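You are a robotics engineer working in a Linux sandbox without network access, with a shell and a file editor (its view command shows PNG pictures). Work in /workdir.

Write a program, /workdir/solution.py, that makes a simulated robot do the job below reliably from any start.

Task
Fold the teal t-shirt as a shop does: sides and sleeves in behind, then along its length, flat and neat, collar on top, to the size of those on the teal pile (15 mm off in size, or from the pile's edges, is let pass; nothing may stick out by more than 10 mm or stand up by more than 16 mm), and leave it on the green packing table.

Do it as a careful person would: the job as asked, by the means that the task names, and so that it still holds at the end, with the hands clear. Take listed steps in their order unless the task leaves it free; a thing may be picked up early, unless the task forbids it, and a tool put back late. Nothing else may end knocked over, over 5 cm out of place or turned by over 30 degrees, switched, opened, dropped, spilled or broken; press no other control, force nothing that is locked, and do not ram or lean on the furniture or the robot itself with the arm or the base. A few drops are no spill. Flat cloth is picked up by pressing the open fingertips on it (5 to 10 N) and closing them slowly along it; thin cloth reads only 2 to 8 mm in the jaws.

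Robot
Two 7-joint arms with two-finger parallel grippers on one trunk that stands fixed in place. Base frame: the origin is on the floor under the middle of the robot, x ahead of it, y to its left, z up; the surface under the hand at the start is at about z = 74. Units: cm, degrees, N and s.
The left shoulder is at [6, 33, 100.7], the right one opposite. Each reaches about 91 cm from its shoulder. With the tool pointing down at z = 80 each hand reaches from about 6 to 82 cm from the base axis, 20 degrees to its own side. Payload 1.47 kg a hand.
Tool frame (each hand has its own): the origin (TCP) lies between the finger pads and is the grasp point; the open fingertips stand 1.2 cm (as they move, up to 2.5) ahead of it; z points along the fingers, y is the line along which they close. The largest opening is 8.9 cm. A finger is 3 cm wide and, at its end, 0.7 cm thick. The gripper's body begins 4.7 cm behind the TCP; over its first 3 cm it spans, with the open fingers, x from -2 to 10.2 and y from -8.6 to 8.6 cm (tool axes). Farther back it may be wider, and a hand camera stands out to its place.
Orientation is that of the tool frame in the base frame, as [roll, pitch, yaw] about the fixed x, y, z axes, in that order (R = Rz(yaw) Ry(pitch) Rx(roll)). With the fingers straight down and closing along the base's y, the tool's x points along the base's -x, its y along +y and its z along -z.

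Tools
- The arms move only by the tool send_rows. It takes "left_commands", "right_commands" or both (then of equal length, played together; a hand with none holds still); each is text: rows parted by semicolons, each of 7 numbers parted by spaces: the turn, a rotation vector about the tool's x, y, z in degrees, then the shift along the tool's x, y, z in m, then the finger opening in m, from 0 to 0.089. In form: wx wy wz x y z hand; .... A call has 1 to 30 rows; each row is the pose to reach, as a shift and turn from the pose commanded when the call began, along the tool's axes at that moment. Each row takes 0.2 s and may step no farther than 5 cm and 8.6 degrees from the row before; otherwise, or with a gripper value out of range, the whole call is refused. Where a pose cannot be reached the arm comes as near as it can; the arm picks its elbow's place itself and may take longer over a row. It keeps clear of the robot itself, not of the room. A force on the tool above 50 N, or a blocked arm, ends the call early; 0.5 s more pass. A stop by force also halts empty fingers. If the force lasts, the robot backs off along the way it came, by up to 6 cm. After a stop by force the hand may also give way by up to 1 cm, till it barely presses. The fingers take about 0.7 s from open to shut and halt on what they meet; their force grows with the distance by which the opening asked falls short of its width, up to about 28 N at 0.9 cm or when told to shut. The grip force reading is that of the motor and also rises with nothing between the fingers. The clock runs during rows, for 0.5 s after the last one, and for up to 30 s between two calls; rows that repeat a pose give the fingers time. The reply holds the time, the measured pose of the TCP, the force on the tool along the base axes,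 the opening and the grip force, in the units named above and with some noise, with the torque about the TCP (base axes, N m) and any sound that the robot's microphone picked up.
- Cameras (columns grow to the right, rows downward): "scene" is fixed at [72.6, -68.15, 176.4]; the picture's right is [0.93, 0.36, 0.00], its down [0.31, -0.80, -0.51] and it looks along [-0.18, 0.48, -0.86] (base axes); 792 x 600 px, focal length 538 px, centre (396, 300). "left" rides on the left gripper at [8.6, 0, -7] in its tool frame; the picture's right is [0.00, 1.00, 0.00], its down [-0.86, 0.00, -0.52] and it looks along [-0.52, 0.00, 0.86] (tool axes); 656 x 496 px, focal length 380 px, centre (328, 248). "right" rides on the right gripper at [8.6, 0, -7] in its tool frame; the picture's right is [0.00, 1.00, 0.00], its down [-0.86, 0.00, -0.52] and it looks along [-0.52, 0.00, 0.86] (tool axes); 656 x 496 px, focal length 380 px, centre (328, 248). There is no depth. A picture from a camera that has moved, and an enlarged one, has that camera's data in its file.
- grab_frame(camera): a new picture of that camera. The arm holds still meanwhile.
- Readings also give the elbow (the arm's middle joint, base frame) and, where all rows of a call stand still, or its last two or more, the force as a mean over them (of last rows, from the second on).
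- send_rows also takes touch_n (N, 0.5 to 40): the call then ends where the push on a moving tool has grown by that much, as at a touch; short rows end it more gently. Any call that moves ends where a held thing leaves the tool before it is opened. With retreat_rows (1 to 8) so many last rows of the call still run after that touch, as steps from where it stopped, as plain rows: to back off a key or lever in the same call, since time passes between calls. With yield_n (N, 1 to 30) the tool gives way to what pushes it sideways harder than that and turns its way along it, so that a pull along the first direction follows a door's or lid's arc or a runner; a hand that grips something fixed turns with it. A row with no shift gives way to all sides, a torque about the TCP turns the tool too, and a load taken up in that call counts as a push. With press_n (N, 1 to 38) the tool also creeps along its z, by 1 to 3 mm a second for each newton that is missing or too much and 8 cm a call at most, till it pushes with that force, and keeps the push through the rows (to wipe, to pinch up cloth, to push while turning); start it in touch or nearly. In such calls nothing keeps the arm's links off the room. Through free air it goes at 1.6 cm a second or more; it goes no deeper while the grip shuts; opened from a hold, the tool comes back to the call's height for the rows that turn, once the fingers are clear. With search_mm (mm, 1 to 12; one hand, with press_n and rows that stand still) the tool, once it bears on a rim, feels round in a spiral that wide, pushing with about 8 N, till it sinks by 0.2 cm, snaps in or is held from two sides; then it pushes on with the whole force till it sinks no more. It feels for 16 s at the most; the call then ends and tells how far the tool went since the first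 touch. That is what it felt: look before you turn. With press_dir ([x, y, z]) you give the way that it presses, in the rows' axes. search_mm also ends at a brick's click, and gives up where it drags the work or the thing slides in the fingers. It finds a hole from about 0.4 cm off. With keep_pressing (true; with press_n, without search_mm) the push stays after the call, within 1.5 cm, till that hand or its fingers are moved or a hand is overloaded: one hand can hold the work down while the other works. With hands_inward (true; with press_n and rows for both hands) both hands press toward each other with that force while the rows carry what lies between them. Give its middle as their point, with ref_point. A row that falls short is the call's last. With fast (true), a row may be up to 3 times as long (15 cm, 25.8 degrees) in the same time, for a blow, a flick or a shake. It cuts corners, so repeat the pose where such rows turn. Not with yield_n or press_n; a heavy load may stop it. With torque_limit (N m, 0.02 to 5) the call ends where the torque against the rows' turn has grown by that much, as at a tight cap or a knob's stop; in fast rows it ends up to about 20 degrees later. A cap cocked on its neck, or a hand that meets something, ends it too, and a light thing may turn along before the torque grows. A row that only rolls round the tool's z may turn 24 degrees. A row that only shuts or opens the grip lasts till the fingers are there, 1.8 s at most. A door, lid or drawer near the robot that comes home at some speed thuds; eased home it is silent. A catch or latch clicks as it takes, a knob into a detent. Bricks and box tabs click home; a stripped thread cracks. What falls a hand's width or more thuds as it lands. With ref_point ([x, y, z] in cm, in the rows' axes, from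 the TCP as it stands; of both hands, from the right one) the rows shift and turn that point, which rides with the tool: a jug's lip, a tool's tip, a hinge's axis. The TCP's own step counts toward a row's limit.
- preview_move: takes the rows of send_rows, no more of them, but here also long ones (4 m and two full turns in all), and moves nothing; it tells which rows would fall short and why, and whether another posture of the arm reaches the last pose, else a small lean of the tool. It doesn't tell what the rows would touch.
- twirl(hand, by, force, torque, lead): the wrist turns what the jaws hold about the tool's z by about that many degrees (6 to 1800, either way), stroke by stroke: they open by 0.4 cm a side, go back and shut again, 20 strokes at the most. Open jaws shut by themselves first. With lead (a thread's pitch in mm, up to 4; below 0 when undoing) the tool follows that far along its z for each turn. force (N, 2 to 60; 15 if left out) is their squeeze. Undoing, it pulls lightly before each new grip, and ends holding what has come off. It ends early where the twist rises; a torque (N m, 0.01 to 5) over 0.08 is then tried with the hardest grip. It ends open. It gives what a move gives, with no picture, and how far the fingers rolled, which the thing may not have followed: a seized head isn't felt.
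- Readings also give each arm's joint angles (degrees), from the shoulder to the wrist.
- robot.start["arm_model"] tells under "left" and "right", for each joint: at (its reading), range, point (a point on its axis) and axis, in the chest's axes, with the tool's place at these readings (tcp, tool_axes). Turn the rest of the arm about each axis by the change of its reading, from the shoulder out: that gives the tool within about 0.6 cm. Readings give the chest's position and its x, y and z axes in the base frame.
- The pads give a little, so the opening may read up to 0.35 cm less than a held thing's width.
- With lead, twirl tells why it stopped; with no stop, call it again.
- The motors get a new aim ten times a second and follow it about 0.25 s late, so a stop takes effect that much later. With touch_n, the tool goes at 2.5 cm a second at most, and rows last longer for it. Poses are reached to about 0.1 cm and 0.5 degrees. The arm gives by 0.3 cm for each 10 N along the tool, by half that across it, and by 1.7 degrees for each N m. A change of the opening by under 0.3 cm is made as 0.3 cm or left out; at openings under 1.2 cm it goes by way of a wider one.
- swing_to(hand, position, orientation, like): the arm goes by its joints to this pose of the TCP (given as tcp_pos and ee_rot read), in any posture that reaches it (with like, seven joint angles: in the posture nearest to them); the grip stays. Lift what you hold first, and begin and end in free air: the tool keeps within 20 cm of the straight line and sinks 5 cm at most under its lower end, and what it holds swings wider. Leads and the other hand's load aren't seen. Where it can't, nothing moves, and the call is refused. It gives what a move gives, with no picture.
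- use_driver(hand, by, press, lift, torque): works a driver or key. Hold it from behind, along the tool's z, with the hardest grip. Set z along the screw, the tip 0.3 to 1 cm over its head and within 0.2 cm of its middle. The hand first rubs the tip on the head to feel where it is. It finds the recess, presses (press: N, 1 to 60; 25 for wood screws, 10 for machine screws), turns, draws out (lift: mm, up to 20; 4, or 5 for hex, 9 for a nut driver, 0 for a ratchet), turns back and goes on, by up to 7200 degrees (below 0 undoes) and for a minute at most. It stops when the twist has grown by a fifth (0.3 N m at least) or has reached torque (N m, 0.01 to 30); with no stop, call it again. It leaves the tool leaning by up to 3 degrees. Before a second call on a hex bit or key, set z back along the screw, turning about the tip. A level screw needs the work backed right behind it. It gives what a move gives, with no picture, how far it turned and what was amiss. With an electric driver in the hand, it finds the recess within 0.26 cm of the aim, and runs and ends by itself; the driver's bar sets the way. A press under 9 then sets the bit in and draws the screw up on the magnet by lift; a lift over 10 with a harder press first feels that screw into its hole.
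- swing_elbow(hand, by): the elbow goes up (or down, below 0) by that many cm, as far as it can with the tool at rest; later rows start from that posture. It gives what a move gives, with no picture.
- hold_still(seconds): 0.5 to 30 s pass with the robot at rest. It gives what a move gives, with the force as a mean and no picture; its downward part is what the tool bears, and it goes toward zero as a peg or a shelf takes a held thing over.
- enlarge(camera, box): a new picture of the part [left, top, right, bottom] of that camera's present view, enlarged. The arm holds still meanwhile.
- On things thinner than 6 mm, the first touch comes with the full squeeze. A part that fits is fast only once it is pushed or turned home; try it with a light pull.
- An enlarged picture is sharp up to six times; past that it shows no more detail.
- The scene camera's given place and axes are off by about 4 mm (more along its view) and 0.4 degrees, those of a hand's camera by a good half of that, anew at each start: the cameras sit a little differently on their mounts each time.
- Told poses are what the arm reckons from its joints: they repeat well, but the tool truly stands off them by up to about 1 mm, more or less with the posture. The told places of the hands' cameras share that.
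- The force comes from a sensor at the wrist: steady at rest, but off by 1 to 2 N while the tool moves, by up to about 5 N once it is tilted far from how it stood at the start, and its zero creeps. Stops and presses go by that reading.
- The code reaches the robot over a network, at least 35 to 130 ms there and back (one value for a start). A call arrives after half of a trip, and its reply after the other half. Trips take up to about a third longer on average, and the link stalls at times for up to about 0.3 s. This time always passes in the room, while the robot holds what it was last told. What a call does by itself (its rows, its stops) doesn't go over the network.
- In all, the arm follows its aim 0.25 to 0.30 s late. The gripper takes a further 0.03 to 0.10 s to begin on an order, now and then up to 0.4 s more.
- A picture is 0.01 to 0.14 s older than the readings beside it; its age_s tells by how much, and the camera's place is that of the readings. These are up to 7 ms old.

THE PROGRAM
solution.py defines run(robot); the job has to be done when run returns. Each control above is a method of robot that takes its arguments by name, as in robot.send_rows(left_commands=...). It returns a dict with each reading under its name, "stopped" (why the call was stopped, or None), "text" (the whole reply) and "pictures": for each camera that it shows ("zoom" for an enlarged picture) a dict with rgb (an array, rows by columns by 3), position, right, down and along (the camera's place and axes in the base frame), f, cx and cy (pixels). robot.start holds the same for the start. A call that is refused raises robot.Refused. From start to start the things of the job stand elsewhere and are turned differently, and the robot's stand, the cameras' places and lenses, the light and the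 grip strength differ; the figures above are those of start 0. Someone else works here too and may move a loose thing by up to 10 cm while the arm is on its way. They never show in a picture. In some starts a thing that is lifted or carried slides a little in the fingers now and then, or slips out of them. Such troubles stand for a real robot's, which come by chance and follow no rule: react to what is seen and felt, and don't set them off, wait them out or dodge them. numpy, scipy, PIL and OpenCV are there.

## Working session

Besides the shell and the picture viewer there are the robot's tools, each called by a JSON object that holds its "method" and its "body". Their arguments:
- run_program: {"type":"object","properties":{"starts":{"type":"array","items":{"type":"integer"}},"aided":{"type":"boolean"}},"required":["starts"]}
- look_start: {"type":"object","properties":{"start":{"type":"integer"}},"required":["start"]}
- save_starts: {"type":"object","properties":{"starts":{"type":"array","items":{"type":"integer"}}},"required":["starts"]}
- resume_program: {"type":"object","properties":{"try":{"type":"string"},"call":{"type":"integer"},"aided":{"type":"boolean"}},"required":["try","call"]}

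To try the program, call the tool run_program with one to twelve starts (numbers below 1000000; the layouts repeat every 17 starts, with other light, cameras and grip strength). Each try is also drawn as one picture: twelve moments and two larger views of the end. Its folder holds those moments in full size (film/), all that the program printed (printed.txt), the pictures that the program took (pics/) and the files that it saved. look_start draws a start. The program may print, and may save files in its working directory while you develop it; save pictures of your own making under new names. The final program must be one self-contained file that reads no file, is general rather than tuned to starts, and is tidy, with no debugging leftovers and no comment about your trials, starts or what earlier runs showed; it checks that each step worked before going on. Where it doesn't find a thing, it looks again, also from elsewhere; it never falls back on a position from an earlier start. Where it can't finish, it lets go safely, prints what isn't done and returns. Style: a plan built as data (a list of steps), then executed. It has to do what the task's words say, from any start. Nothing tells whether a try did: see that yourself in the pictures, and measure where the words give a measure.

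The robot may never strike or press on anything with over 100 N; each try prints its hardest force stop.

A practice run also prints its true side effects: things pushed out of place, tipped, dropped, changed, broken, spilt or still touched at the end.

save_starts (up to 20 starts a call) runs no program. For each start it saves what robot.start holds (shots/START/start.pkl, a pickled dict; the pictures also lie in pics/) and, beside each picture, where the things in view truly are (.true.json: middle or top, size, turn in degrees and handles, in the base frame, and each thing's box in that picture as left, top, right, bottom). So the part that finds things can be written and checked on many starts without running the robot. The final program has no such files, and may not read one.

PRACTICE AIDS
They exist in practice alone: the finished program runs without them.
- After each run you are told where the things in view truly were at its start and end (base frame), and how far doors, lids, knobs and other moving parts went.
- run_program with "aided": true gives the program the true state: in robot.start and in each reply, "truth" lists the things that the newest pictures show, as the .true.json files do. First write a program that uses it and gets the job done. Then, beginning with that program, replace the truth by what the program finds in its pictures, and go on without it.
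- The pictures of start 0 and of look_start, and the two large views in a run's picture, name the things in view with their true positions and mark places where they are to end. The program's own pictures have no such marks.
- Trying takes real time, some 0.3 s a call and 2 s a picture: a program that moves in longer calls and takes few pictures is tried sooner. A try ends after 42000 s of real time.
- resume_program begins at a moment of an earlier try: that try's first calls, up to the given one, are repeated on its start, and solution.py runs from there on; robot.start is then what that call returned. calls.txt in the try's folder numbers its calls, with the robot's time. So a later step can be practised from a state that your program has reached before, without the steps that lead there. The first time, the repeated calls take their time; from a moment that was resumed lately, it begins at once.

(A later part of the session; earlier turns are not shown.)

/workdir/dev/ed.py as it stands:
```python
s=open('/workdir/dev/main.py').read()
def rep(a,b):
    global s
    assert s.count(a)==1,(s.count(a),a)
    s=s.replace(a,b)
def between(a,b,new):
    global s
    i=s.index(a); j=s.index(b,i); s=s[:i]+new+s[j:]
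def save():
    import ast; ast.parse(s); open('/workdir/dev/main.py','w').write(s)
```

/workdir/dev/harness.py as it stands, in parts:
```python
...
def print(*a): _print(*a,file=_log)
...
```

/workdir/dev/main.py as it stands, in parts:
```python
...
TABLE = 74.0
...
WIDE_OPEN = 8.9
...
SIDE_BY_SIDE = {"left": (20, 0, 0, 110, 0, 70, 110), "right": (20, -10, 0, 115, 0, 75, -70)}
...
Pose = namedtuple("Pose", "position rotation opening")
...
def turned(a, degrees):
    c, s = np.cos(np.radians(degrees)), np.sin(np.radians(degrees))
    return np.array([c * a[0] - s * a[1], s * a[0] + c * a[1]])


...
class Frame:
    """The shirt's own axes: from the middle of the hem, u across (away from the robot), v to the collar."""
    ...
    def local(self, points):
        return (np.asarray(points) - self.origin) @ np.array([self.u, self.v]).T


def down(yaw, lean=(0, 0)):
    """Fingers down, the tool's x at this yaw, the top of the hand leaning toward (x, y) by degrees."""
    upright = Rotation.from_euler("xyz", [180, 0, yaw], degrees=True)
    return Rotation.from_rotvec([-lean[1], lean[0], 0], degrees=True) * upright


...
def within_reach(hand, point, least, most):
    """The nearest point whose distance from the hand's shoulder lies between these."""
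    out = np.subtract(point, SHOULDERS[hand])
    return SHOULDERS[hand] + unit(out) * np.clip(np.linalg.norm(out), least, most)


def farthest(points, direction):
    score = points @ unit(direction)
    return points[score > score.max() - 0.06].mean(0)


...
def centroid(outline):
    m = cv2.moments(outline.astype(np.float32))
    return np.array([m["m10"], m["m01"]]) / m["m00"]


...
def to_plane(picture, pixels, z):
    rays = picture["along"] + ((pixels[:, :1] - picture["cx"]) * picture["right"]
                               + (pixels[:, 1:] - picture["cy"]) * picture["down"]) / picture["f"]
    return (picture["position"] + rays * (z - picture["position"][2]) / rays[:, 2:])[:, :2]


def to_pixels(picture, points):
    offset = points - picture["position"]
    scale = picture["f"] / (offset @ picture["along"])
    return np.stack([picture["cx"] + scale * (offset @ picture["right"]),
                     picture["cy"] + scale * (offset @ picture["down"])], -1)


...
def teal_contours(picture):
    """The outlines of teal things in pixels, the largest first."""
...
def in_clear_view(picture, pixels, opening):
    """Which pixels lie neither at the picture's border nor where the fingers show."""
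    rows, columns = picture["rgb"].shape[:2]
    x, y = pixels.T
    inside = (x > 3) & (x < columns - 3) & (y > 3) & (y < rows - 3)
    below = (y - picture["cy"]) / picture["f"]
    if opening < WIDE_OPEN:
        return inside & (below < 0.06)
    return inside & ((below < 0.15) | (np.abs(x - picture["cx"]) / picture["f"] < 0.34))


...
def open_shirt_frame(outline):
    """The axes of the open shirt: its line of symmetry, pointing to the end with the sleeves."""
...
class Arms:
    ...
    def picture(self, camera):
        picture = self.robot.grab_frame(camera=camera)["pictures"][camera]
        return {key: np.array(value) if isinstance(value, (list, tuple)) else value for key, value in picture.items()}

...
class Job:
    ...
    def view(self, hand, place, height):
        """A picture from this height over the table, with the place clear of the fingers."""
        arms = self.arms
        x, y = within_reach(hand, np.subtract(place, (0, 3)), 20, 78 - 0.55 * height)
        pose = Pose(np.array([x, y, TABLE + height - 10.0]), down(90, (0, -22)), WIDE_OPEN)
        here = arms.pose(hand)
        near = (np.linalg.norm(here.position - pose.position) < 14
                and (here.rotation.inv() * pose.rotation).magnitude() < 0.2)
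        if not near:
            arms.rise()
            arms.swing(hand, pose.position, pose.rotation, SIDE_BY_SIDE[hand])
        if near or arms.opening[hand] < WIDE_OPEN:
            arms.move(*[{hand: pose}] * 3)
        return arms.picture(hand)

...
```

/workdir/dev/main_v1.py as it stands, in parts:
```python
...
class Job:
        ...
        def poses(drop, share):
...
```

View /workdir/pics/fingers.png

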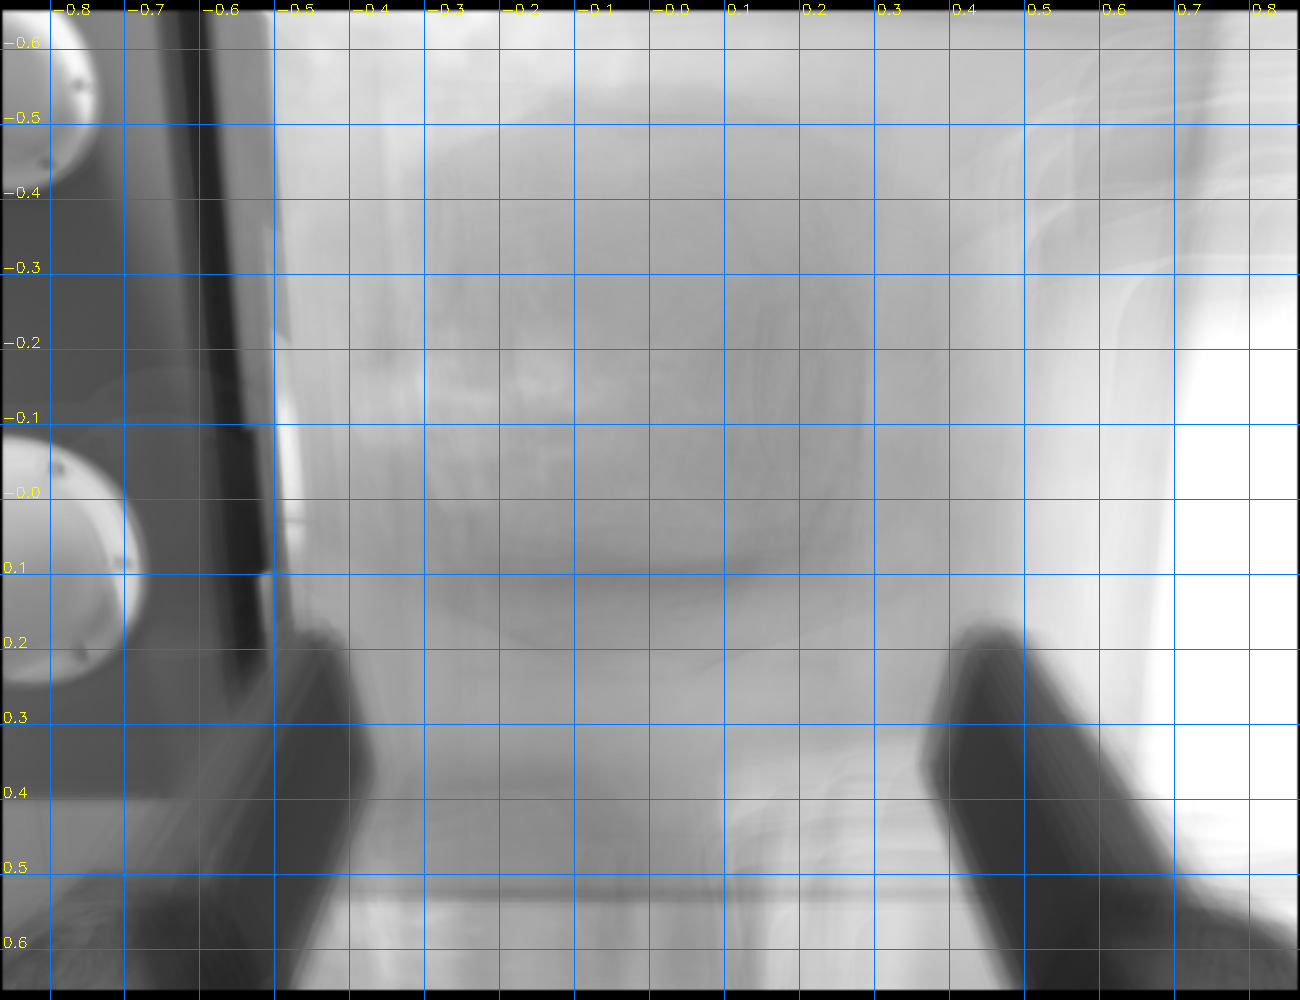

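```bash
cd /workdir && cat > /tmp/p.py <<'E'
exec(open('/workdir/dev/ed.py').read())
rep('''    return inside & ((below < 0.15) | (np.abs(x - picture["cx"]) / picture["f"] < 0.34))
''','''    between = np.abs(x - picture["cx"]) / picture["f"] < np.interp(below, (0.15, 0.36), (0.385, 0.34))
    return inside & ((below < 0.15) | between)
''')
rep('''        x, y = within_reach(hand, np.subtract(place, (0, 3)), 20, 78 - 0.55 * height)
        pose = Pose(np.array([x, y, TABLE + height - 10.0]), down(90, (0, -22)), WIDE_OPEN)
''','''        pose = viewpoint(hand, place, height)
''')
rep('''def farthest(points, direction):''','''def viewpoint(hand, place, height):
    """The pose with the hand's camera this high over the place, or aimed at it from as near as the arm comes."""
    wanted, above = np.subtract(place, (0, 3)), height - 10.0
    point = within_reach(hand, wanted, 20, 78 - 0.55 * height)
    lean = np.degrees(np.arctan((point - wanted) / above)) + (0, -22)
    return Pose(np.array([*point, TABLE + above]), down(90, lean), WIDE_OPEN)


def farthest(points, direction):''')
save()
E
python3 /tmp/p.py; cat > dev/simview.py <<'E'
import sys,json,itertools,collections; sys.path[:0]=['/workdir/dev']
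import numpy as np, importlib, kin
from PIL import Image
def load(f):
    p={k:np.array(v) if isinstance(v,list) else v for k,v in json.load(open(f[:-4]+'.json')).items()}; p['rgb']=np.array(Image.open(f).convert('RGB')); return p
import main as S
p0=load('/workdir/runs/037_start2015/pics/030_left.png'); o=S.to_plane(p0,S.teal_contours(p0)[0],74.35)[::6]; F=S.open_shirt_frame(o); shape=F.local(o)-(0,F.local(o)[:,1].mean())
shape=F.local(o)-F.local(S.centroid(o))
def cam(pose):
    R=pose.rotation; return dict(rgb=p0['rgb'],position=pose.position+R.apply([8.6,0,-7]),right=R.apply([0,1,0]),down=R.apply([-.857,0,-.515]),along=R.apply([-.515,0,.857]),f=380.,cx=328.,cy=248.)
def old(hand,place,h):
    x,y=S.within_reach(hand,np.subtract(place,(0,3)),20,78-.55*h); return S.Pose(np.array([x,y,64+h]),S.down(90,(0,-22)),8.9)
import sol_037 as O
for name,vp,M in(('old',old,O),('new',S.viewpoint,S)):
    cnt=collections.Counter(); poses={}; bad=[]
    for x,y,a,sg in itertools.product((45,47.7,50,52.7,55,58),(3,6,8.5,11,13.5,17,21),(-10,-5,0,5,10),(1,-1)):
        G=S.Frame((x,y),S.turned((0,sg),a)); W=G.origin+shape[:,:1]*G.u+shape[:,1:]*G.v; n=0; ok=False
        for place in[(48,12),(50,20),(45,0)]:
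            for _ in range(3):
                n+=1; P=vp('left',place,53); poses[tuple(np.round(place))]=P; c=cam(P); px=S.to_pixels(c,np.c_[W,np.full(len(W),74.35)])
                if M.in_clear_view(c,px,8.9).all(): ok=True; break
                V=S.to_plane(c,np.clip(px,0,(656,496)),74.35); place=(V.min(0)+V.max(0))/2-(0,3)
            if ok: break
        cnt[n if ok else 'fail']+=1
        if not ok or n>3: bad.append((x,y,a,sg,n if ok else 'fail'))
    print(name,dict(cnt)); 
    if name=='new':
        print(bad[:40]); e=[(k,kin.ik('left',P.position,P.rotation,np.array(S.SIDE_BY_SIDE['left'],float))[1]) for k,P in poses.items()]
        print(len(e),'poses; unreachable',[(k,round(v,1)) for k,v in e if v>.1])
E
python3 dev/simview.py
```

```text
old {2: 83, 'fail': 168, 1: 108, 7: 12, 8: 12, 3: 24, 4: 12, 9: 1}
new {2: 216, 1: 144, 3: 45, 'fail': 13, 9: 1, 5: 1}
[(52.7, 3, -10, -1, 'fail'), (55, 3, -10, 1, 'fail'), (55, 3, -10, -1, 'fail'), (55, 6, -10, -1, 'fail'), (58, 3, -10, 1, 'fail'), (58, 3, -10, -1, 'fail'), (58, 3, 10, -1, 'fail'), (58, 6, -10, 1, 'fail'), (58, 6, -10, -1, 'fail'), (58, 6, 10, -1, 9), (58, 8.5, -10, -1, 'fail'), (58, 8.5, 10, -1, 'fail'), (58, 11, 10, -1, 'fail'), (58, 13.5, 10, -1, 'fail'), (58, 21, -10, -1, 5)]
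223 poses; unreachable []
```

```bash
cd /workdir && python3 - <<'E'
s=open('dev/simview.py').read()
i=s.index("import sol_037")
s=s[:i]+'''for offs in((3,3,3),(3,5,0),(3,5,1,0),(3,4.5,6,0),(3.5,5,2,0)):
    cnt=collections.Counter(); poses={}; bad=[]
    for x,y,a,sg in itertools.product((45,47.7,50,52.7,55,58),(3,6,8.5,11,13.5,17,21),(-10,-5,0,5,10),(1,-1)):
        G=S.Frame((x,y),S.turned((0,sg),a)); W=G.origin+shape[:,:1]*G.u+shape[:,1:]*G.v; n=0; ok=False
        for place in[(48,12),(50,20),(45,0)]:
            for off in offs:
                n+=1; P=S.viewpoint('left',place,53); c=cam(P); px=S.to_pixels(c,np.c_[W,np.full(len(W),74.35)])
                if S.in_clear_view(c,px,8.9).all(): ok=True; break
                V=S.to_plane(c,np.clip(px,0,(656,496)),74.35); place=(V.min(0)+V.max(0))/2-(0,off)
            if ok: break
        cnt[n if ok else 'fail']+=1
        if not ok: bad.append((x,y,a,sg))
    print(offs,dict(cnt),bad)
'''
open('/tmp/sv2.py','w').write(s)
E
python3 /tmp/sv2.py; sed -n '/def view(self/,/def park_right/p' dev/main.py
```

```text
(3, 3, 3) {2: 216, 1: 144, 3: 45, 'fail': 13, 9: 1, 5: 1} [(52.7, 3, -10, -1), (55, 3, -10, 1), (55, 3, -10, -1), (55, 6, -10, -1), (58, 3, -10, 1), (58, 3, -10, -1), (58, 3, 10, -1), (58, 6, -10, 1), (58, 6, -10, -1), (58, 8.5, -10, -1), (58, 8.5, 10, -1), (58, 11, 10, -1), (58, 13.5, 10, -1)]
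(3, 5, 0) {2: 216, 1: 144, 5: 19, 4: 26, 'fail': 15} [(52.7, 3, -10, -1), (55, 3, -10, 1), (55, 3, -10, -1), (55, 6, -10, -1), (58, 3, -10, 1), (58, 3, -10, -1), (58, 3, 10, -1), (58, 6, -10, 1), (58, 6, -10, -1), (58, 6, 10, -1), (58, 8.5, -10, -1), (58, 8.5, 10, -1), (58, 11, 10, -1), (58, 13.5, 10, -1), (58, 21, 10, -1)]
(3, 5, 1, 0) {2: 216, 1: 144, 4: 45, 5: 6, 6: 3, 'fail': 5, 12: 1} [(58, 3, 10, -1), (58, 6, 10, -1), (58, 8.5, 10, -1), (58, 11, 10, -1), (58, 13.5, 10, -1)]
(3, 4.5, 6, 0) {2: 216, 1: 144, 6: 16, 5: 17, 3: 12, 'fail': 15} [(52.7, 3, -10, -1), (55, 3, -10, 1), (55, 3, -10, -1), (55, 6, -10, -1), (58, 3, -10, 1), (58, 3, -10, -1), (58, 3, 10, -1), (58, 6, -10, 1), (58, 6, -10, -1), (58, 6, 10, -1), (58, 8.5, -10, -1), (58, 8.5, 10, -1), (58, 11, 10, -1), (58, 13.5, 10, -1), (58, 21, 10, -1)]
(3.5, 5, 2, 0) {4: 107, 2: 156, 1: 144, 'fail': 7, 12: 1, 6: 4, 3: 1} [(52.7, 3, 10, -1), (55, 3, -10, -1), (55, 3, 10, -1), (55, 6, 10, -1), (58, 3, -10, -1), (58, 3, 10, -1), (58, 6, 10, -1)]
    def view(self, hand, place, height):
        """A picture from this height over the table, with the place clear of the fingers."""
        arms = self.arms
        pose = viewpoint(hand, place, height)
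        here = arms.pose(hand)
        near = (np.linalg.norm(here.position - pose.position) < 14
                and (here.rotation.inv() * pose.rotation).magnitude() < 0.2)
        if not near:
            arms.rise()
            arms.swing(hand, pose.position, pose.rotation, SIDE_BY_SIDE[hand])
        if near or arms.opening[hand] < WIDE_OPEN:
            arms.move(*[{hand: pose}] * 3)
        return arms.picture(hand)

    def search(self, hand, places, height, z, areas):
        """A picture and the whole outline in it of a teal thing with such an area; None if there is none."""
        for place in places:
            for _ in range(3):
                picture = self.view(hand, place, height)
                found = [(c, to_plane(picture, c, z)) for c in teal_contours(picture)]
                found = [(c, outline) for c, outline in found if areas[0] / 2 < area(outline) < areas[1]]
                if not found:
                    break
                pixels, outline = min(found, key=lambda item: np.linalg.norm(centroid(item[1]) - place))
                if in_clear_view(picture, pixels, WIDE_OPEN).all() and area(outline) > areas[0]:
                    return picture, outline
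                place = (outline.min(0) + outline.max(0)) / 2 - (0, 3)
        return None

    def park_right(self):
```

```bash
cd /workdir && sed -i 's/^for offs in(.*/for offs in((3,3,0,6,3),):/' /tmp/sv2.py && python3 /tmp/sv2.py && cat > /tmp/p.py <<'E'
exec(open('/workdir/dev/ed.py').read())
rep('''            for _ in range(3):
                picture = self.view(hand, place, height)''','''            for aside in (3, 3, 0, 6, 3):
                picture = self.view(hand, place, height)''')
rep("outline.max(0)) / 2 - (0, 3)","outline.max(0)) / 2 - (0, aside)")
save()
E
python3 /tmp/p.py && cp dev/main.py solution.py && cp dev/main.py dev/sol_038.py && awk 'length>120' solution.py && python3 - <<'E'
import ast,sys
src=open('/workdir/solution.py').read(); t=ast.parse(src)
names=[n.id for n in ast.walk(t) if isinstance(n,ast.Name) and isinstance(n.ctx,ast.Load)]+[n.attr for n in ast.walk(t) if isinstance(n,ast.Attribute)]
defs=[n.name for n in ast.walk(t) if isinstance(n,(ast.FunctionDef,ast.ClassDef))]+[x.id for n in t.body if isinstance(n,ast.Assign) for x in ast.walk(n.targets[0]) if isinstance(x,ast.Name)]
print('unused',[d for d in defs if d not in names]); print([w for w in('open(','truth','pickle','import os') if w in src])
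print([(s,s%17) for s in (2026,2028,2032,2034,2043,2049,2051,2025,2027,2029,2030,2031)])
E
```

```text
(3, 3, 0, 6, 3) {2: 216, 1: 144, 3: 45, 4: 9, 'fail': 4, 13: 1, 7: 1} [(58, 3, 10, -1), (58, 8.5, 10, -1), (58, 11, 10, -1), (58, 13.5, 10, -1)]
unused ['run', '__init__', '__init__', '__init__']
[]
[(2026, 3), (2028, 5), (2032, 9), (2034, 11), (2043, 3), (2049, 9), (2051, 11), (2025, 2), (2027, 4), (2029, 6), (2030, 7), (2031, 8)]
```

{"method": "run_program", "body": {"starts": [2025,2026,2027,2028,2029,2030,2031,2032,2034,2043,2049,2051]}}

```text
start 2025: the program ran to its end; ended at 136 s after 82 calls; force stops 0; side effects: none; picture: runs/038_start2025/film.png
truly, at the start (base frame, cm): green packing table top [52.5, 8.0, 74.0], turned 90.0 degrees; teal t-shirt middle [47.7, 12.5, 74.2], its own corners (two of the hem, then the upper outer ends) [[31.3, 31.9, 74.2], [61.3, 34.0, 74.3], [71.4, 4.0, 74.3], [25.5, 0.8, 74.3]], the middle of its top edge [49.0, -5.4, 74.2], 100% lying open; white laundry tub middle [65.3, -27.5, 78.2], turned -96.0 degrees; folded teal t-shirt middle [35.6, -23.6, 77.0], turned -99.0 degrees; folded teal t-shirt middle [36.0, -23.2, 75.0], turned -102.0 degrees; yellow polishing cloth middle [68.5, 55.1, 76.3], its own corners [[65.3, 56.3, 74.7], [66.2, 48.7, 74.1], [70.3, 59.1, 78.3], [73.0, 68.9, 73.7]], 22% lying open
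truly, at the end (base frame, cm): green packing table top [52.5, 8.0, 74.0], turned 90.0 degrees; teal t-shirt middle [41.9, 21.6, 75.0], its own corners (two of the hem, then the upper outer ends) [[36.7, 31.9, 75.2], [45.3, 31.5, 75.0], [38.4, 23.7, 74.5], [45.2, 24.0, 75.3]], the middle of its top edge [41.7, 30.0, 74.6], 30% lying open; folded teal t-shirt middle [35.6, -23.6, 77.0], turned -99.0 degrees; folded teal t-shirt middle [36.0, -23.2, 75.0], turned -102.0 degrees; white laundry tub middle [65.3, -27.5, 78.2], turned -96.0 degrees
Those on the pile measure 17.5 x 19.0 cm.
The shirt measures 18.4 x 18.3 cm; it sticks out by 0.6 cm at most.
The shirt is folded.

start 2026: the program ran to its end; ended at 127 s after 79 calls; force stops 0; side effects: none; picture: runs/038_start2026/film.png
truly, at the start (base frame, cm): green packing table top [57.4, 8.0, 74.0], turned 90.0 degrees; teal t-shirt middle [52.7, 13.5, 74.2], its own corners (two of the hem, then the upper outer ends) [[66.6, -7.9, 74.2], [36.5, -6.1, 74.3], [30.3, 25.0, 74.3], [76.3, 22.3, 74.3]], the middle of its top edge [53.8, 31.5, 74.2], 100% lying open; folded teal t-shirt middle [42.0, -23.2, 77.0], turned -92.0 degrees; folded teal t-shirt middle [42.5, -22.7, 75.0], turned -95.0 degrees; white laundry tub middle [72.2, -31.5, 78.2], turned -91.0 degrees; yellow polishing cloth middle [73.5, 55.2, 76.3], its own corners [[70.3, 56.4, 74.7], [71.2, 48.8, 74.1], [75.3, 59.2, 78.3], [78.0, 69.0, 73.7]], 22% lying open
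truly, at the end (base frame, cm): green packing table top [57.4, 8.0, 74.0], turned 90.0 degrees; teal t-shirt middle [41.6, 2.9, 75.0], its own corners (two of the hem, then the upper outer ends) [[46.2, -7.8, 75.2], [37.1, -7.4, 75.6], [46.0, 2.1, 75.5], [42.5, 1.2, 74.5]], the middle of its top edge [41.4, -5.2, 74.6], 30% lying open; folded teal t-shirt middle [42.0, -23.2, 77.0], turned -92.0 degrees; folded teal t-shirt middle [42.5, -22.7, 75.0], turned -95.0 degrees; white laundry tub middle [72.2, -31.5, 78.2], turned -91.0 degrees
Those on the pile measure 17.3 x 18.8 cm.
The shirt measures 17.8 x 18.9 cm; it sticks out by 0.7 cm at most.
The shirt is folded.

start 2027: the program ran to its end; ended at 123 s after 79 calls; force stops 0; side effects: none; picture: runs/038_start2027/film.png
truly, at the start (base frame, cm): green packing table top [52.4, 8.0, 74.0], turned 90.0 degrees; teal t-shirt middle [47.7, 12.6, 74.2], its own corners (two of the hem, then the upper outer ends) [[33.2, 33.5, 74.2], [63.3, 32.6, 74.3], [70.4, 1.7, 74.3], [24.4, 3.1, 74.3]], the middle of its top edge [47.1, -5.5, 74.2], 100% lying open; folded teal t-shirt middle [35.7, -23.9, 77.0], turned -91.0 degrees; folded teal t-shirt middle [36.2, -23.4, 75.0], turned -94.0 degrees; yellow polishing cloth middle [68.5, 55.1, 76.3], its own corners [[65.3, 56.4, 74.7], [66.2, 48.8, 74.1], [70.3, 59.1, 78.3], [73.0, 69.0, 73.7]], 22% lying open
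truly, at the end (base frame, cm): green packing table top [52.4, 8.0, 74.0], turned 90.0 degrees; teal t-shirt middle [41.4, 20.9, 75.0], its own corners (two of the hem, then the upper outer ends) [[37.6, 31.0, 75.0], [44.3, 31.7, 75.7], [36.8, 21.1, 74.9], [45.8, 21.5, 75.4]], the middle of its top edge [42.0, 29.3, 74.6], 29% lying open; folded teal t-shirt middle [35.7, -23.9, 77.0], turned -91.0 degrees; folded teal t-shirt middle [36.2, -23.4, 75.0], turned -94.0 degrees; white laundry tub middle [66.5, -27.5, 78.2], turned -76.0 degrees
Those on the pile measure 17.4 x 18.9 cm.
The shirt measures 17.6 x 19.1 cm; it sticks out by 0.2 cm at most.
The shirt is folded.

start 2028: the program ran to its end; ended at 140 s after 79 calls; force stops 0; side effects: none; picture: runs/038_start2028/film.png
truly, at the start (base frame, cm): green packing table top [52.4, 8.0, 74.0], turned 90.0 degrees; teal t-shirt middle [47.7, 13.5, 74.2], its own corners (two of the hem, then the upper outer ends) [[61.5, -7.9, 74.2], [31.5, -6.1, 74.3], [25.3, 25.0, 74.3], [71.3, 22.2, 74.3]], the middle of its top edge [48.8, 31.5, 74.2], 100% lying open; folded teal t-shirt middle [36.9, -24.3, 77.0], turned -83.0 degrees; folded teal t-shirt middle [37.4, -23.4, 75.0], turned -85.0 degrees; white laundry tub middle [66.3, -25.9, 78.2], turned -84.0 degrees
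truly, at the end (base frame, cm): green packing table top [52.4, 8.0, 74.0], turned 90.0 degrees; teal t-shirt middle [41.5, 4.0, 75.0], its own corners (two of the hem, then the upper outer ends) [[46.7, -7.3, 75.2], [37.6, -6.8, 75.2], [45.9, 3.4, 75.4], [40.6, 7.1, 74.5]], the middle of its top edge [42.4, -4.1, 74.6], 31% lying open; folded teal t-shirt middle [36.9, -24.3, 77.0], turned -83.0 degrees; folded teal t-shirt middle [37.4, -23.4, 75.0], turned -85.0 degrees; white laundry tub middle [66.3, -25.9, 78.2], turned -84.0 degrees
Those on the pile measure 17.5 x 18.9 cm.
The shirt measures 17.7 x 19.4 cm; it sticks out by 0.6 cm at most.
The shirt is folded.

start 2029: the program ran to its end; ended at 136 s after 79 calls; force stops 0; side effects: none; picture: runs/038_start2029/film.png
truly, at the start (base frame, cm): green packing table top [52.5, 8.0, 74.0], turned 90.0 degrees; teal t-shirt middle [47.7, 13.5, 74.2], its own corners (two of the hem, then the upper outer ends) [[63.6, -6.4, 74.2], [33.5, -7.6, 74.3], [24.2, 22.6, 74.3], [70.3, 24.6, 74.3]], the middle of its top edge [46.9, 31.5, 74.2], 100% lying open; folded teal t-shirt middle [39.7, -23.3, 77.0], turned -85.0 degrees; folded teal t-shirt middle [40.2, -22.7, 75.0], turned -88.0 degrees; white laundry tub middle [68.3, -29.3, 78.2], turned -91.0 degrees; yellow polishing cloth middle [68.5, 55.1, 76.3], its own corners [[65.3, 56.3, 74.7], [66.2, 48.7, 74.1], [70.3, 59.1, 78.3], [73.0, 68.9, 73.7]], 22% lying open
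truly, at the end (base frame, cm): green packing table top [52.5, 8.0, 74.0], turned 90.0 degrees; teal t-shirt middle [41.3, 3.4, 75.0], its own corners (two of the hem, then the upper outer ends) [[44.8, -7.0, 75.7], [36.4, -7.3, 75.3], [45.6, 2.9, 75.6], [36.7, 1.3, 74.9]], the middle of its top edge [41.4, -4.9, 74.6], 30% lying open; folded teal t-shirt middle [39.7, -23.3, 77.0], turned -85.0 degrees; folded teal t-shirt middle [40.2, -22.7, 75.0], turned -88.0 degrees; white laundry tub middle [68.3, -29.3, 78.2], turned -91.0 degrees
Those on the pile measure 17.5 x 19.0 cm.
The shirt measures 18.1 x 19.2 cm; it sticks out by 0.5 cm at most.
The shirt is folded.

start 2030: the program ran to its end; ended at 134 s after 79 calls; force stops 0; side effects: none; picture: runs/038_start2030/film.png
truly, at the start (base frame, cm): green packing table top [52.5, 8.0, 74.0], turned 90.0 degrees; teal t-shirt middle [47.7, 13.5, 74.2], its own corners (two of the hem, then the upper outer ends) [[62.6, -7.1, 74.2], [32.5, -6.9, 74.3], [24.7, 23.8, 74.3], [70.8, 23.4, 74.3]], the middle of its top edge [47.8, 31.5, 74.2], 100% lying open; folded teal t-shirt middle [33.8, -23.4, 77.0], turned -88.0 degrees; folded teal t-shirt middle [34.4, -22.9, 75.0], turned -90.0 degrees; yellow polishing cloth middle [68.5, 55.1, 76.3], its own corners [[65.3, 56.3, 74.7], [66.2, 48.7, 74.1], [70.3, 59.1, 78.3], [73.0, 68.9, 73.7]], 22% lying open; white laundry tub middle [71.0, -24.7, 78.2], turned -90.0 degrees
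truly, at the end (base frame, cm): green packing table top [52.5, 8.0, 74.0], turned 90.0 degrees; teal t-shirt middle [41.2, 3.3, 75.0], its own corners (two of the hem, then the upper outer ends) [[44.7, -7.3, 75.3], [36.5, -6.8, 75.2], [45.0, 2.5, 75.4], [36.4, 2.0, 74.9]], the middle of its top edge [41.1, -5.2, 74.6], 30% lying open; folded teal t-shirt middle [33.8, -23.4, 77.0], turned -88.0 degrees; folded teal t-shirt middle [34.4, -22.9, 75.0], turned -90.0 degrees; white laundry tub middle [71.0, -24.7, 78.2], turned -90.0 degrees
Those on the pile measure 17.5 x 19.1 cm.
The shirt measures 17.9 x 18.8 cm; it sticks out by 0.6 cm at most.
The shirt is folded.

start 2031: the program ran to its end; ended at 133 s after 79 calls; force stops 0; side effects: none; picture: runs/038_start2031/film.png
truly, at the start (base frame, cm): green packing table top [52.5, 8.0, 74.0], turned 90.0 degrees; teal t-shirt middle [47.7, 12.5, 74.2], its own corners (two of the hem, then the upper outer ends) [[32.9, 33.2, 74.2], [63.0, 32.8, 74.3], [70.6, 2.1, 74.3], [24.5, 2.7, 74.3]], the middle of its top edge [47.5, -5.5, 74.2], 100% lying open; folded teal t-shirt middle [36.7, -23.5, 77.0], turned -104.0 degrees; folded teal t-shirt middle [37.1, -23.2, 75.0], turned -106.0 degrees; yellow polishing cloth middle [68.5, 55.1, 76.3], its own corners [[65.3, 56.3, 74.7], [66.2, 48.7, 74.1], [70.3, 59.1, 78.3], [73.0, 68.9, 73.7]], 22% lying open
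truly, at the end (base frame, cm): green packing table top [52.5, 8.0, 74.0], turned 90.0 degrees; teal t-shirt middle [41.5, 20.9, 75.0], its own corners (two of the hem, then the upper outer ends) [[36.7, 31.5, 75.2], [44.5, 30.8, 75.6], [37.0, 22.3, 75.1], [44.9, 22.4, 75.3]], the middle of its top edge [42.4, 29.1, 74.6], 29% lying open; folded teal t-shirt middle [36.7, -23.5, 77.0], turned -104.0 degrees; folded teal t-shirt middle [37.1, -23.2, 75.0], turned -106.0 degrees; white laundry tub middle [65.0, -31.8, 78.2], turned -87.0 degrees
Those on the pile measure 17.4 x 19.0 cm.
The shirt measures 17.4 x 18.7 cm; it sticks out by 0.5 cm at most.
The shirt is folded.

start 2032: the program ran to its end; ended at 126 s after 79 calls; force stops 0; side effects: none; picture: runs/038_start2032/film.png
truly, at the start (base frame, cm): green packing table top [57.5, 8.0, 74.0], turned 90.0 degrees; teal t-shirt middle [52.7, 12.5, 74.2], its own corners (two of the hem, then the upper outer ends) [[39.5, 34.3, 74.2], [69.5, 31.6, 74.3], [74.7, 0.3, 74.3], [28.8, 4.5, 74.3]], the middle of its top edge [51.0, -5.4, 74.2], 100% lying open; yellow polishing cloth middle [73.5, 55.1, 76.3], its own corners [[70.3, 56.3, 74.7], [71.2, 48.7, 74.1], [75.3, 59.1, 78.3], [78.0, 68.9, 73.7]], 22% lying open; folded teal t-shirt middle [44.0, -23.9, 77.0], turned -84.0 degrees; folded teal t-shirt middle [44.6, -23.1, 75.0], turned -87.0 degrees
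truly, at the end (base frame, cm): green packing table top [57.5, 8.0, 74.0], turned 90.0 degrees; teal t-shirt middle [41.9, 21.4, 75.0], its own corners (two of the hem, then the upper outer ends) [[38.5, 31.8, 75.3], [46.6, 31.7, 75.2], [39.1, 20.7, 74.5], [45.3, 23.7, 75.0]], the middle of its top edge [42.1, 29.5, 74.6], 30% lying open; folded teal t-shirt middle [44.0, -23.9, 77.0], turned -84.0 degrees; folded teal t-shirt middle [44.6, -23.1, 75.0], turned -87.0 degrees; white laundry tub middle [72.5, -25.7, 78.2], turned -99.0 degrees
Those on the pile measure 17.5 x 18.9 cm.
The shirt measures 18.0 x 19.2 cm; it sticks out by 0.4 cm at most.
The shirt is folded.

start 2034: the program ran to its end; ended at 134 s after 79 calls; force stops 0; side effects: none; picture: runs/038_start2034/film.png
truly, at the start (base frame, cm): green packing table top [57.4, 3.0, 74.0], turned 90.0 degrees; teal t-shirt middle [52.7, 8.5, 74.2], its own corners (two of the hem, then the upper outer ends) [[67.3, -12.3, 74.2], [37.2, -11.7, 74.3], [29.9, 19.1, 74.3], [76.0, 18.1, 74.3]], the middle of its top edge [53.1, 26.5, 74.2], 100% lying open; folded teal t-shirt middle [40.4, -28.4, 77.0], turned -87.0 degrees; folded teal t-shirt middle [41.0, -27.8, 75.0], turned -89.0 degrees
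truly, at the end (base frame, cm): green packing table top [57.4, 3.0, 74.0], turned 90.0 degrees; teal t-shirt middle [41.9, 2.2, 75.1], its own corners (two of the hem, then the upper outer ends) [[45.2, -8.5, 75.8], [37.1, -7.4, 75.5], [44.9, -0.8, 75.7], [43.9, 2.1, 74.4]], the middle of its top edge [42.6, -6.5, 74.6], 29% lying open; folded teal t-shirt middle [40.4, -28.4, 77.0], turned -87.0 degrees; folded teal t-shirt middle [41.0, -27.8, 75.0], turned -89.0 degrees; white laundry tub middle [73.8, -35.2, 78.2], turned -86.0 degrees
Those on the pile measure 17.5 x 18.9 cm.
The shirt measures 17.2 x 18.5 cm; it sticks out by 0.6 cm at most.
The shirt is folded.

start 2043: the program ran to its end; ended at 132 s after 79 calls; force stops 0; side effects: none; picture: runs/038_start2043/film.png
truly, at the start (base frame, cm): green packing table top [57.4, 8.0, 74.0], turned 90.0 degrees; teal t-shirt middle [52.7, 13.5, 74.2], its own corners (two of the hem, then the upper outer ends) [[66.6, -7.9, 74.2], [36.5, -6.1, 74.3], [30.3, 25.0, 74.3], [76.3, 22.3, 74.3]], the middle of its top edge [53.8, 31.5, 74.2], 100% lying open; folded teal t-shirt middle [42.0, -23.2, 77.0], turned -92.0 degrees; folded teal t-shirt middle [42.5, -22.7, 75.0], turned -95.0 degrees; white laundry tub middle [72.2, -31.5, 78.2], turned -91.0 degrees
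truly, at the end (base frame, cm): green packing table top [57.4, 8.0, 74.0], turned 90.0 degrees; teal t-shirt middle [41.4, 3.3, 75.1], its own corners (two of the hem, then the upper outer ends) [[44.1, -7.6, 75.6], [37.4, -7.0, 75.1], [45.8, 2.2, 75.5], [43.3, 3.2, 74.5]], the middle of its top edge [40.8, -5.1, 74.6], 29% lying open; folded teal t-shirt middle [42.0, -23.2, 77.0], turned -92.0 degrees; folded teal t-shirt middle [42.5, -22.7, 75.0], turned -95.0 degrees; white laundry tub middle [72.2, -31.5, 78.2], turned -91.0 degrees
Those on the pile measure 17.4 x 18.9 cm.
The shirt measures 17.1 x 19.2 cm; it sticks out by 0.2 cm at most.
The shirt is folded.

start 2049: the program ran to its end; ended at 131 s after 79 calls; force stops 0; side effects: none; picture: runs/038_start2049/film.png
truly, at the start (base frame, cm): green packing table top [57.4, 8.0, 74.0], turned 90.0 degrees; teal t-shirt middle [52.7, 12.6, 74.2], its own corners (two of the hem, then the upper outer ends) [[39.5, 34.3, 74.2], [69.5, 31.6, 74.3], [74.7, 0.4, 74.3], [28.8, 4.6, 74.3]], the middle of its top edge [51.0, -5.4, 74.2], 100% lying open; folded teal t-shirt middle [44.0, -23.9, 77.0], turned -84.0 degrees; folded teal t-shirt middle [44.6, -23.1, 75.0], turned -87.0 degrees; yellow polishing cloth middle [73.5, 55.2, 76.3], its own corners [[70.3, 56.4, 74.7], [71.2, 48.8, 74.1], [75.3, 59.2, 78.3], [78.0, 69.0, 73.7]], 22% lying open; white laundry tub middle [72.6, -25.7, 78.2], turned -99.0 degrees
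truly, at the end (base frame, cm): green packing table top [57.4, 8.0, 74.0], turned 90.0 degrees; teal t-shirt middle [42.1, 21.1, 75.0], its own corners (two of the hem, then the upper outer ends) [[37.7, 32.5, 75.1], [46.3, 31.6, 75.5], [45.0, 19.1, 74.8], [45.6, 22.0, 75.8]], the middle of its top edge [43.3, 29.0, 74.6], 30% lying open; folded teal t-shirt middle [44.0, -23.9, 77.0], turned -84.0 degrees; folded teal t-shirt middle [44.6, -23.1, 75.0], turned -87.0 degrees; white laundry tub middle [72.6, -25.7, 78.2], turned -99.0 degrees
Those on the pile measure 17.5 x 18.9 cm.
The shirt measures 17.9 x 19.5 cm; it sticks out by 0.5 cm at most.
The shirt is folded.

start 2051: the program ran to its end; ended at 147 s after 87 calls; force stops 0; side effects: none; picture: runs/038_start2051/film.png
truly, at the start (base frame, cm): green packing table top [57.4, 3.0, 74.0], turned 90.0 degrees; teal t-shirt middle [52.7, 8.5, 74.2], its own corners (two of the hem, then the upper outer ends) [[67.3, -12.3, 74.2], [37.2, -11.7, 74.3], [29.9, 19.1, 74.3], [76.0, 18.1, 74.3]], the middle of its top edge [53.1, 26.5, 74.2], 100% lying open; folded teal t-shirt middle [40.4, -28.4, 77.0], turned -87.0 degrees; folded teal t-shirt middle [41.0, -27.8, 75.0], turned -89.0 degrees; white laundry tub middle [73.8, -35.2, 78.2], turned -86.0 degrees; yellow polishing cloth middle [73.5, 50.2, 76.3], its own corners [[70.3, 51.4, 74.7], [71.2, 43.8, 74.1], [75.3, 54.2, 78.3], [78.0, 64.0, 73.7]], 22% lying open
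truly, at the end (base frame, cm): green packing table top [57.4, 3.0, 74.0], turned 90.0 degrees; teal t-shirt middle [41.5, 2.7, 75.0], its own corners (two of the hem, then the upper outer ends) [[44.8, -7.6, 75.6], [36.3, -7.8, 75.3], [46.0, 1.5, 75.7], [44.0, 2.2, 74.5]], the middle of its top edge [41.2, -5.4, 74.6], 30% lying open; folded teal t-shirt middle [40.4, -28.4, 77.0], turned -87.0 degrees; folded teal t-shirt middle [41.0, -27.8, 75.0], turned -89.0 degrees; white laundry tub middle [73.8, -35.2, 78.2], turned -86.0 degrees
Those on the pile measure 17.5 x 19.0 cm.
The shirt measures 17.7 x 19.0 cm; it sticks out by 0.7 cm at most.
The shirt is folded.
```

```bash
cd /workdir && cmp solution.py dev/sol_038.py && echo same && ls && python3 dev/ev.py '038_*' -w
```

```text
same
dev
pics
runs
shots
solution.py
start0
038_start2025 body 18.4x18.4 box 19.2x18.9 out 0.6 median 2.1 up 0.8
038_start2026 body 17.8x19.0 box 18.6x19.4 out 0.7 median 2.1 up 0.7
038_start2027 body 17.7x19.2 box 18.0x19.5 out 0.2 median 2.3 up 0.6
038_start2028 body 17.8x19.5 box 18.5x20.1 out 0.6 median 1.6 up 3.1
038_start2029 body 18.1x19.2 box 18.9x19.6 out 0.5 median 2.6 up 2.6
038_start2030 body 18.0x18.9 box 18.7x19.3 out 0.6 median 2.0 up 0.7
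038_start2031 body 17.5x18.8 box 18.2x19.0 out 0.5 median 1.6 up 0.8
038_start2032 body 18.1x19.2 box 18.7x19.6 out 0.4 median 2.4 up 0.9
038_start2034 body 17.2x18.5 box 18.0x19.4 out 0.6 median 2.1 up 0.8
038_start2043 body 17.2x19.3 box 17.6x19.6 out 0.2 median 2.6 up 1.8
038_start2049 body 18.0x19.5 box 18.9x20.0 out 0.5 median 2.0 up 1.7
038_start2051 body 17.7x19.1 box 18.9x19.6 out 0.7 median 2.6 up 2.2
```

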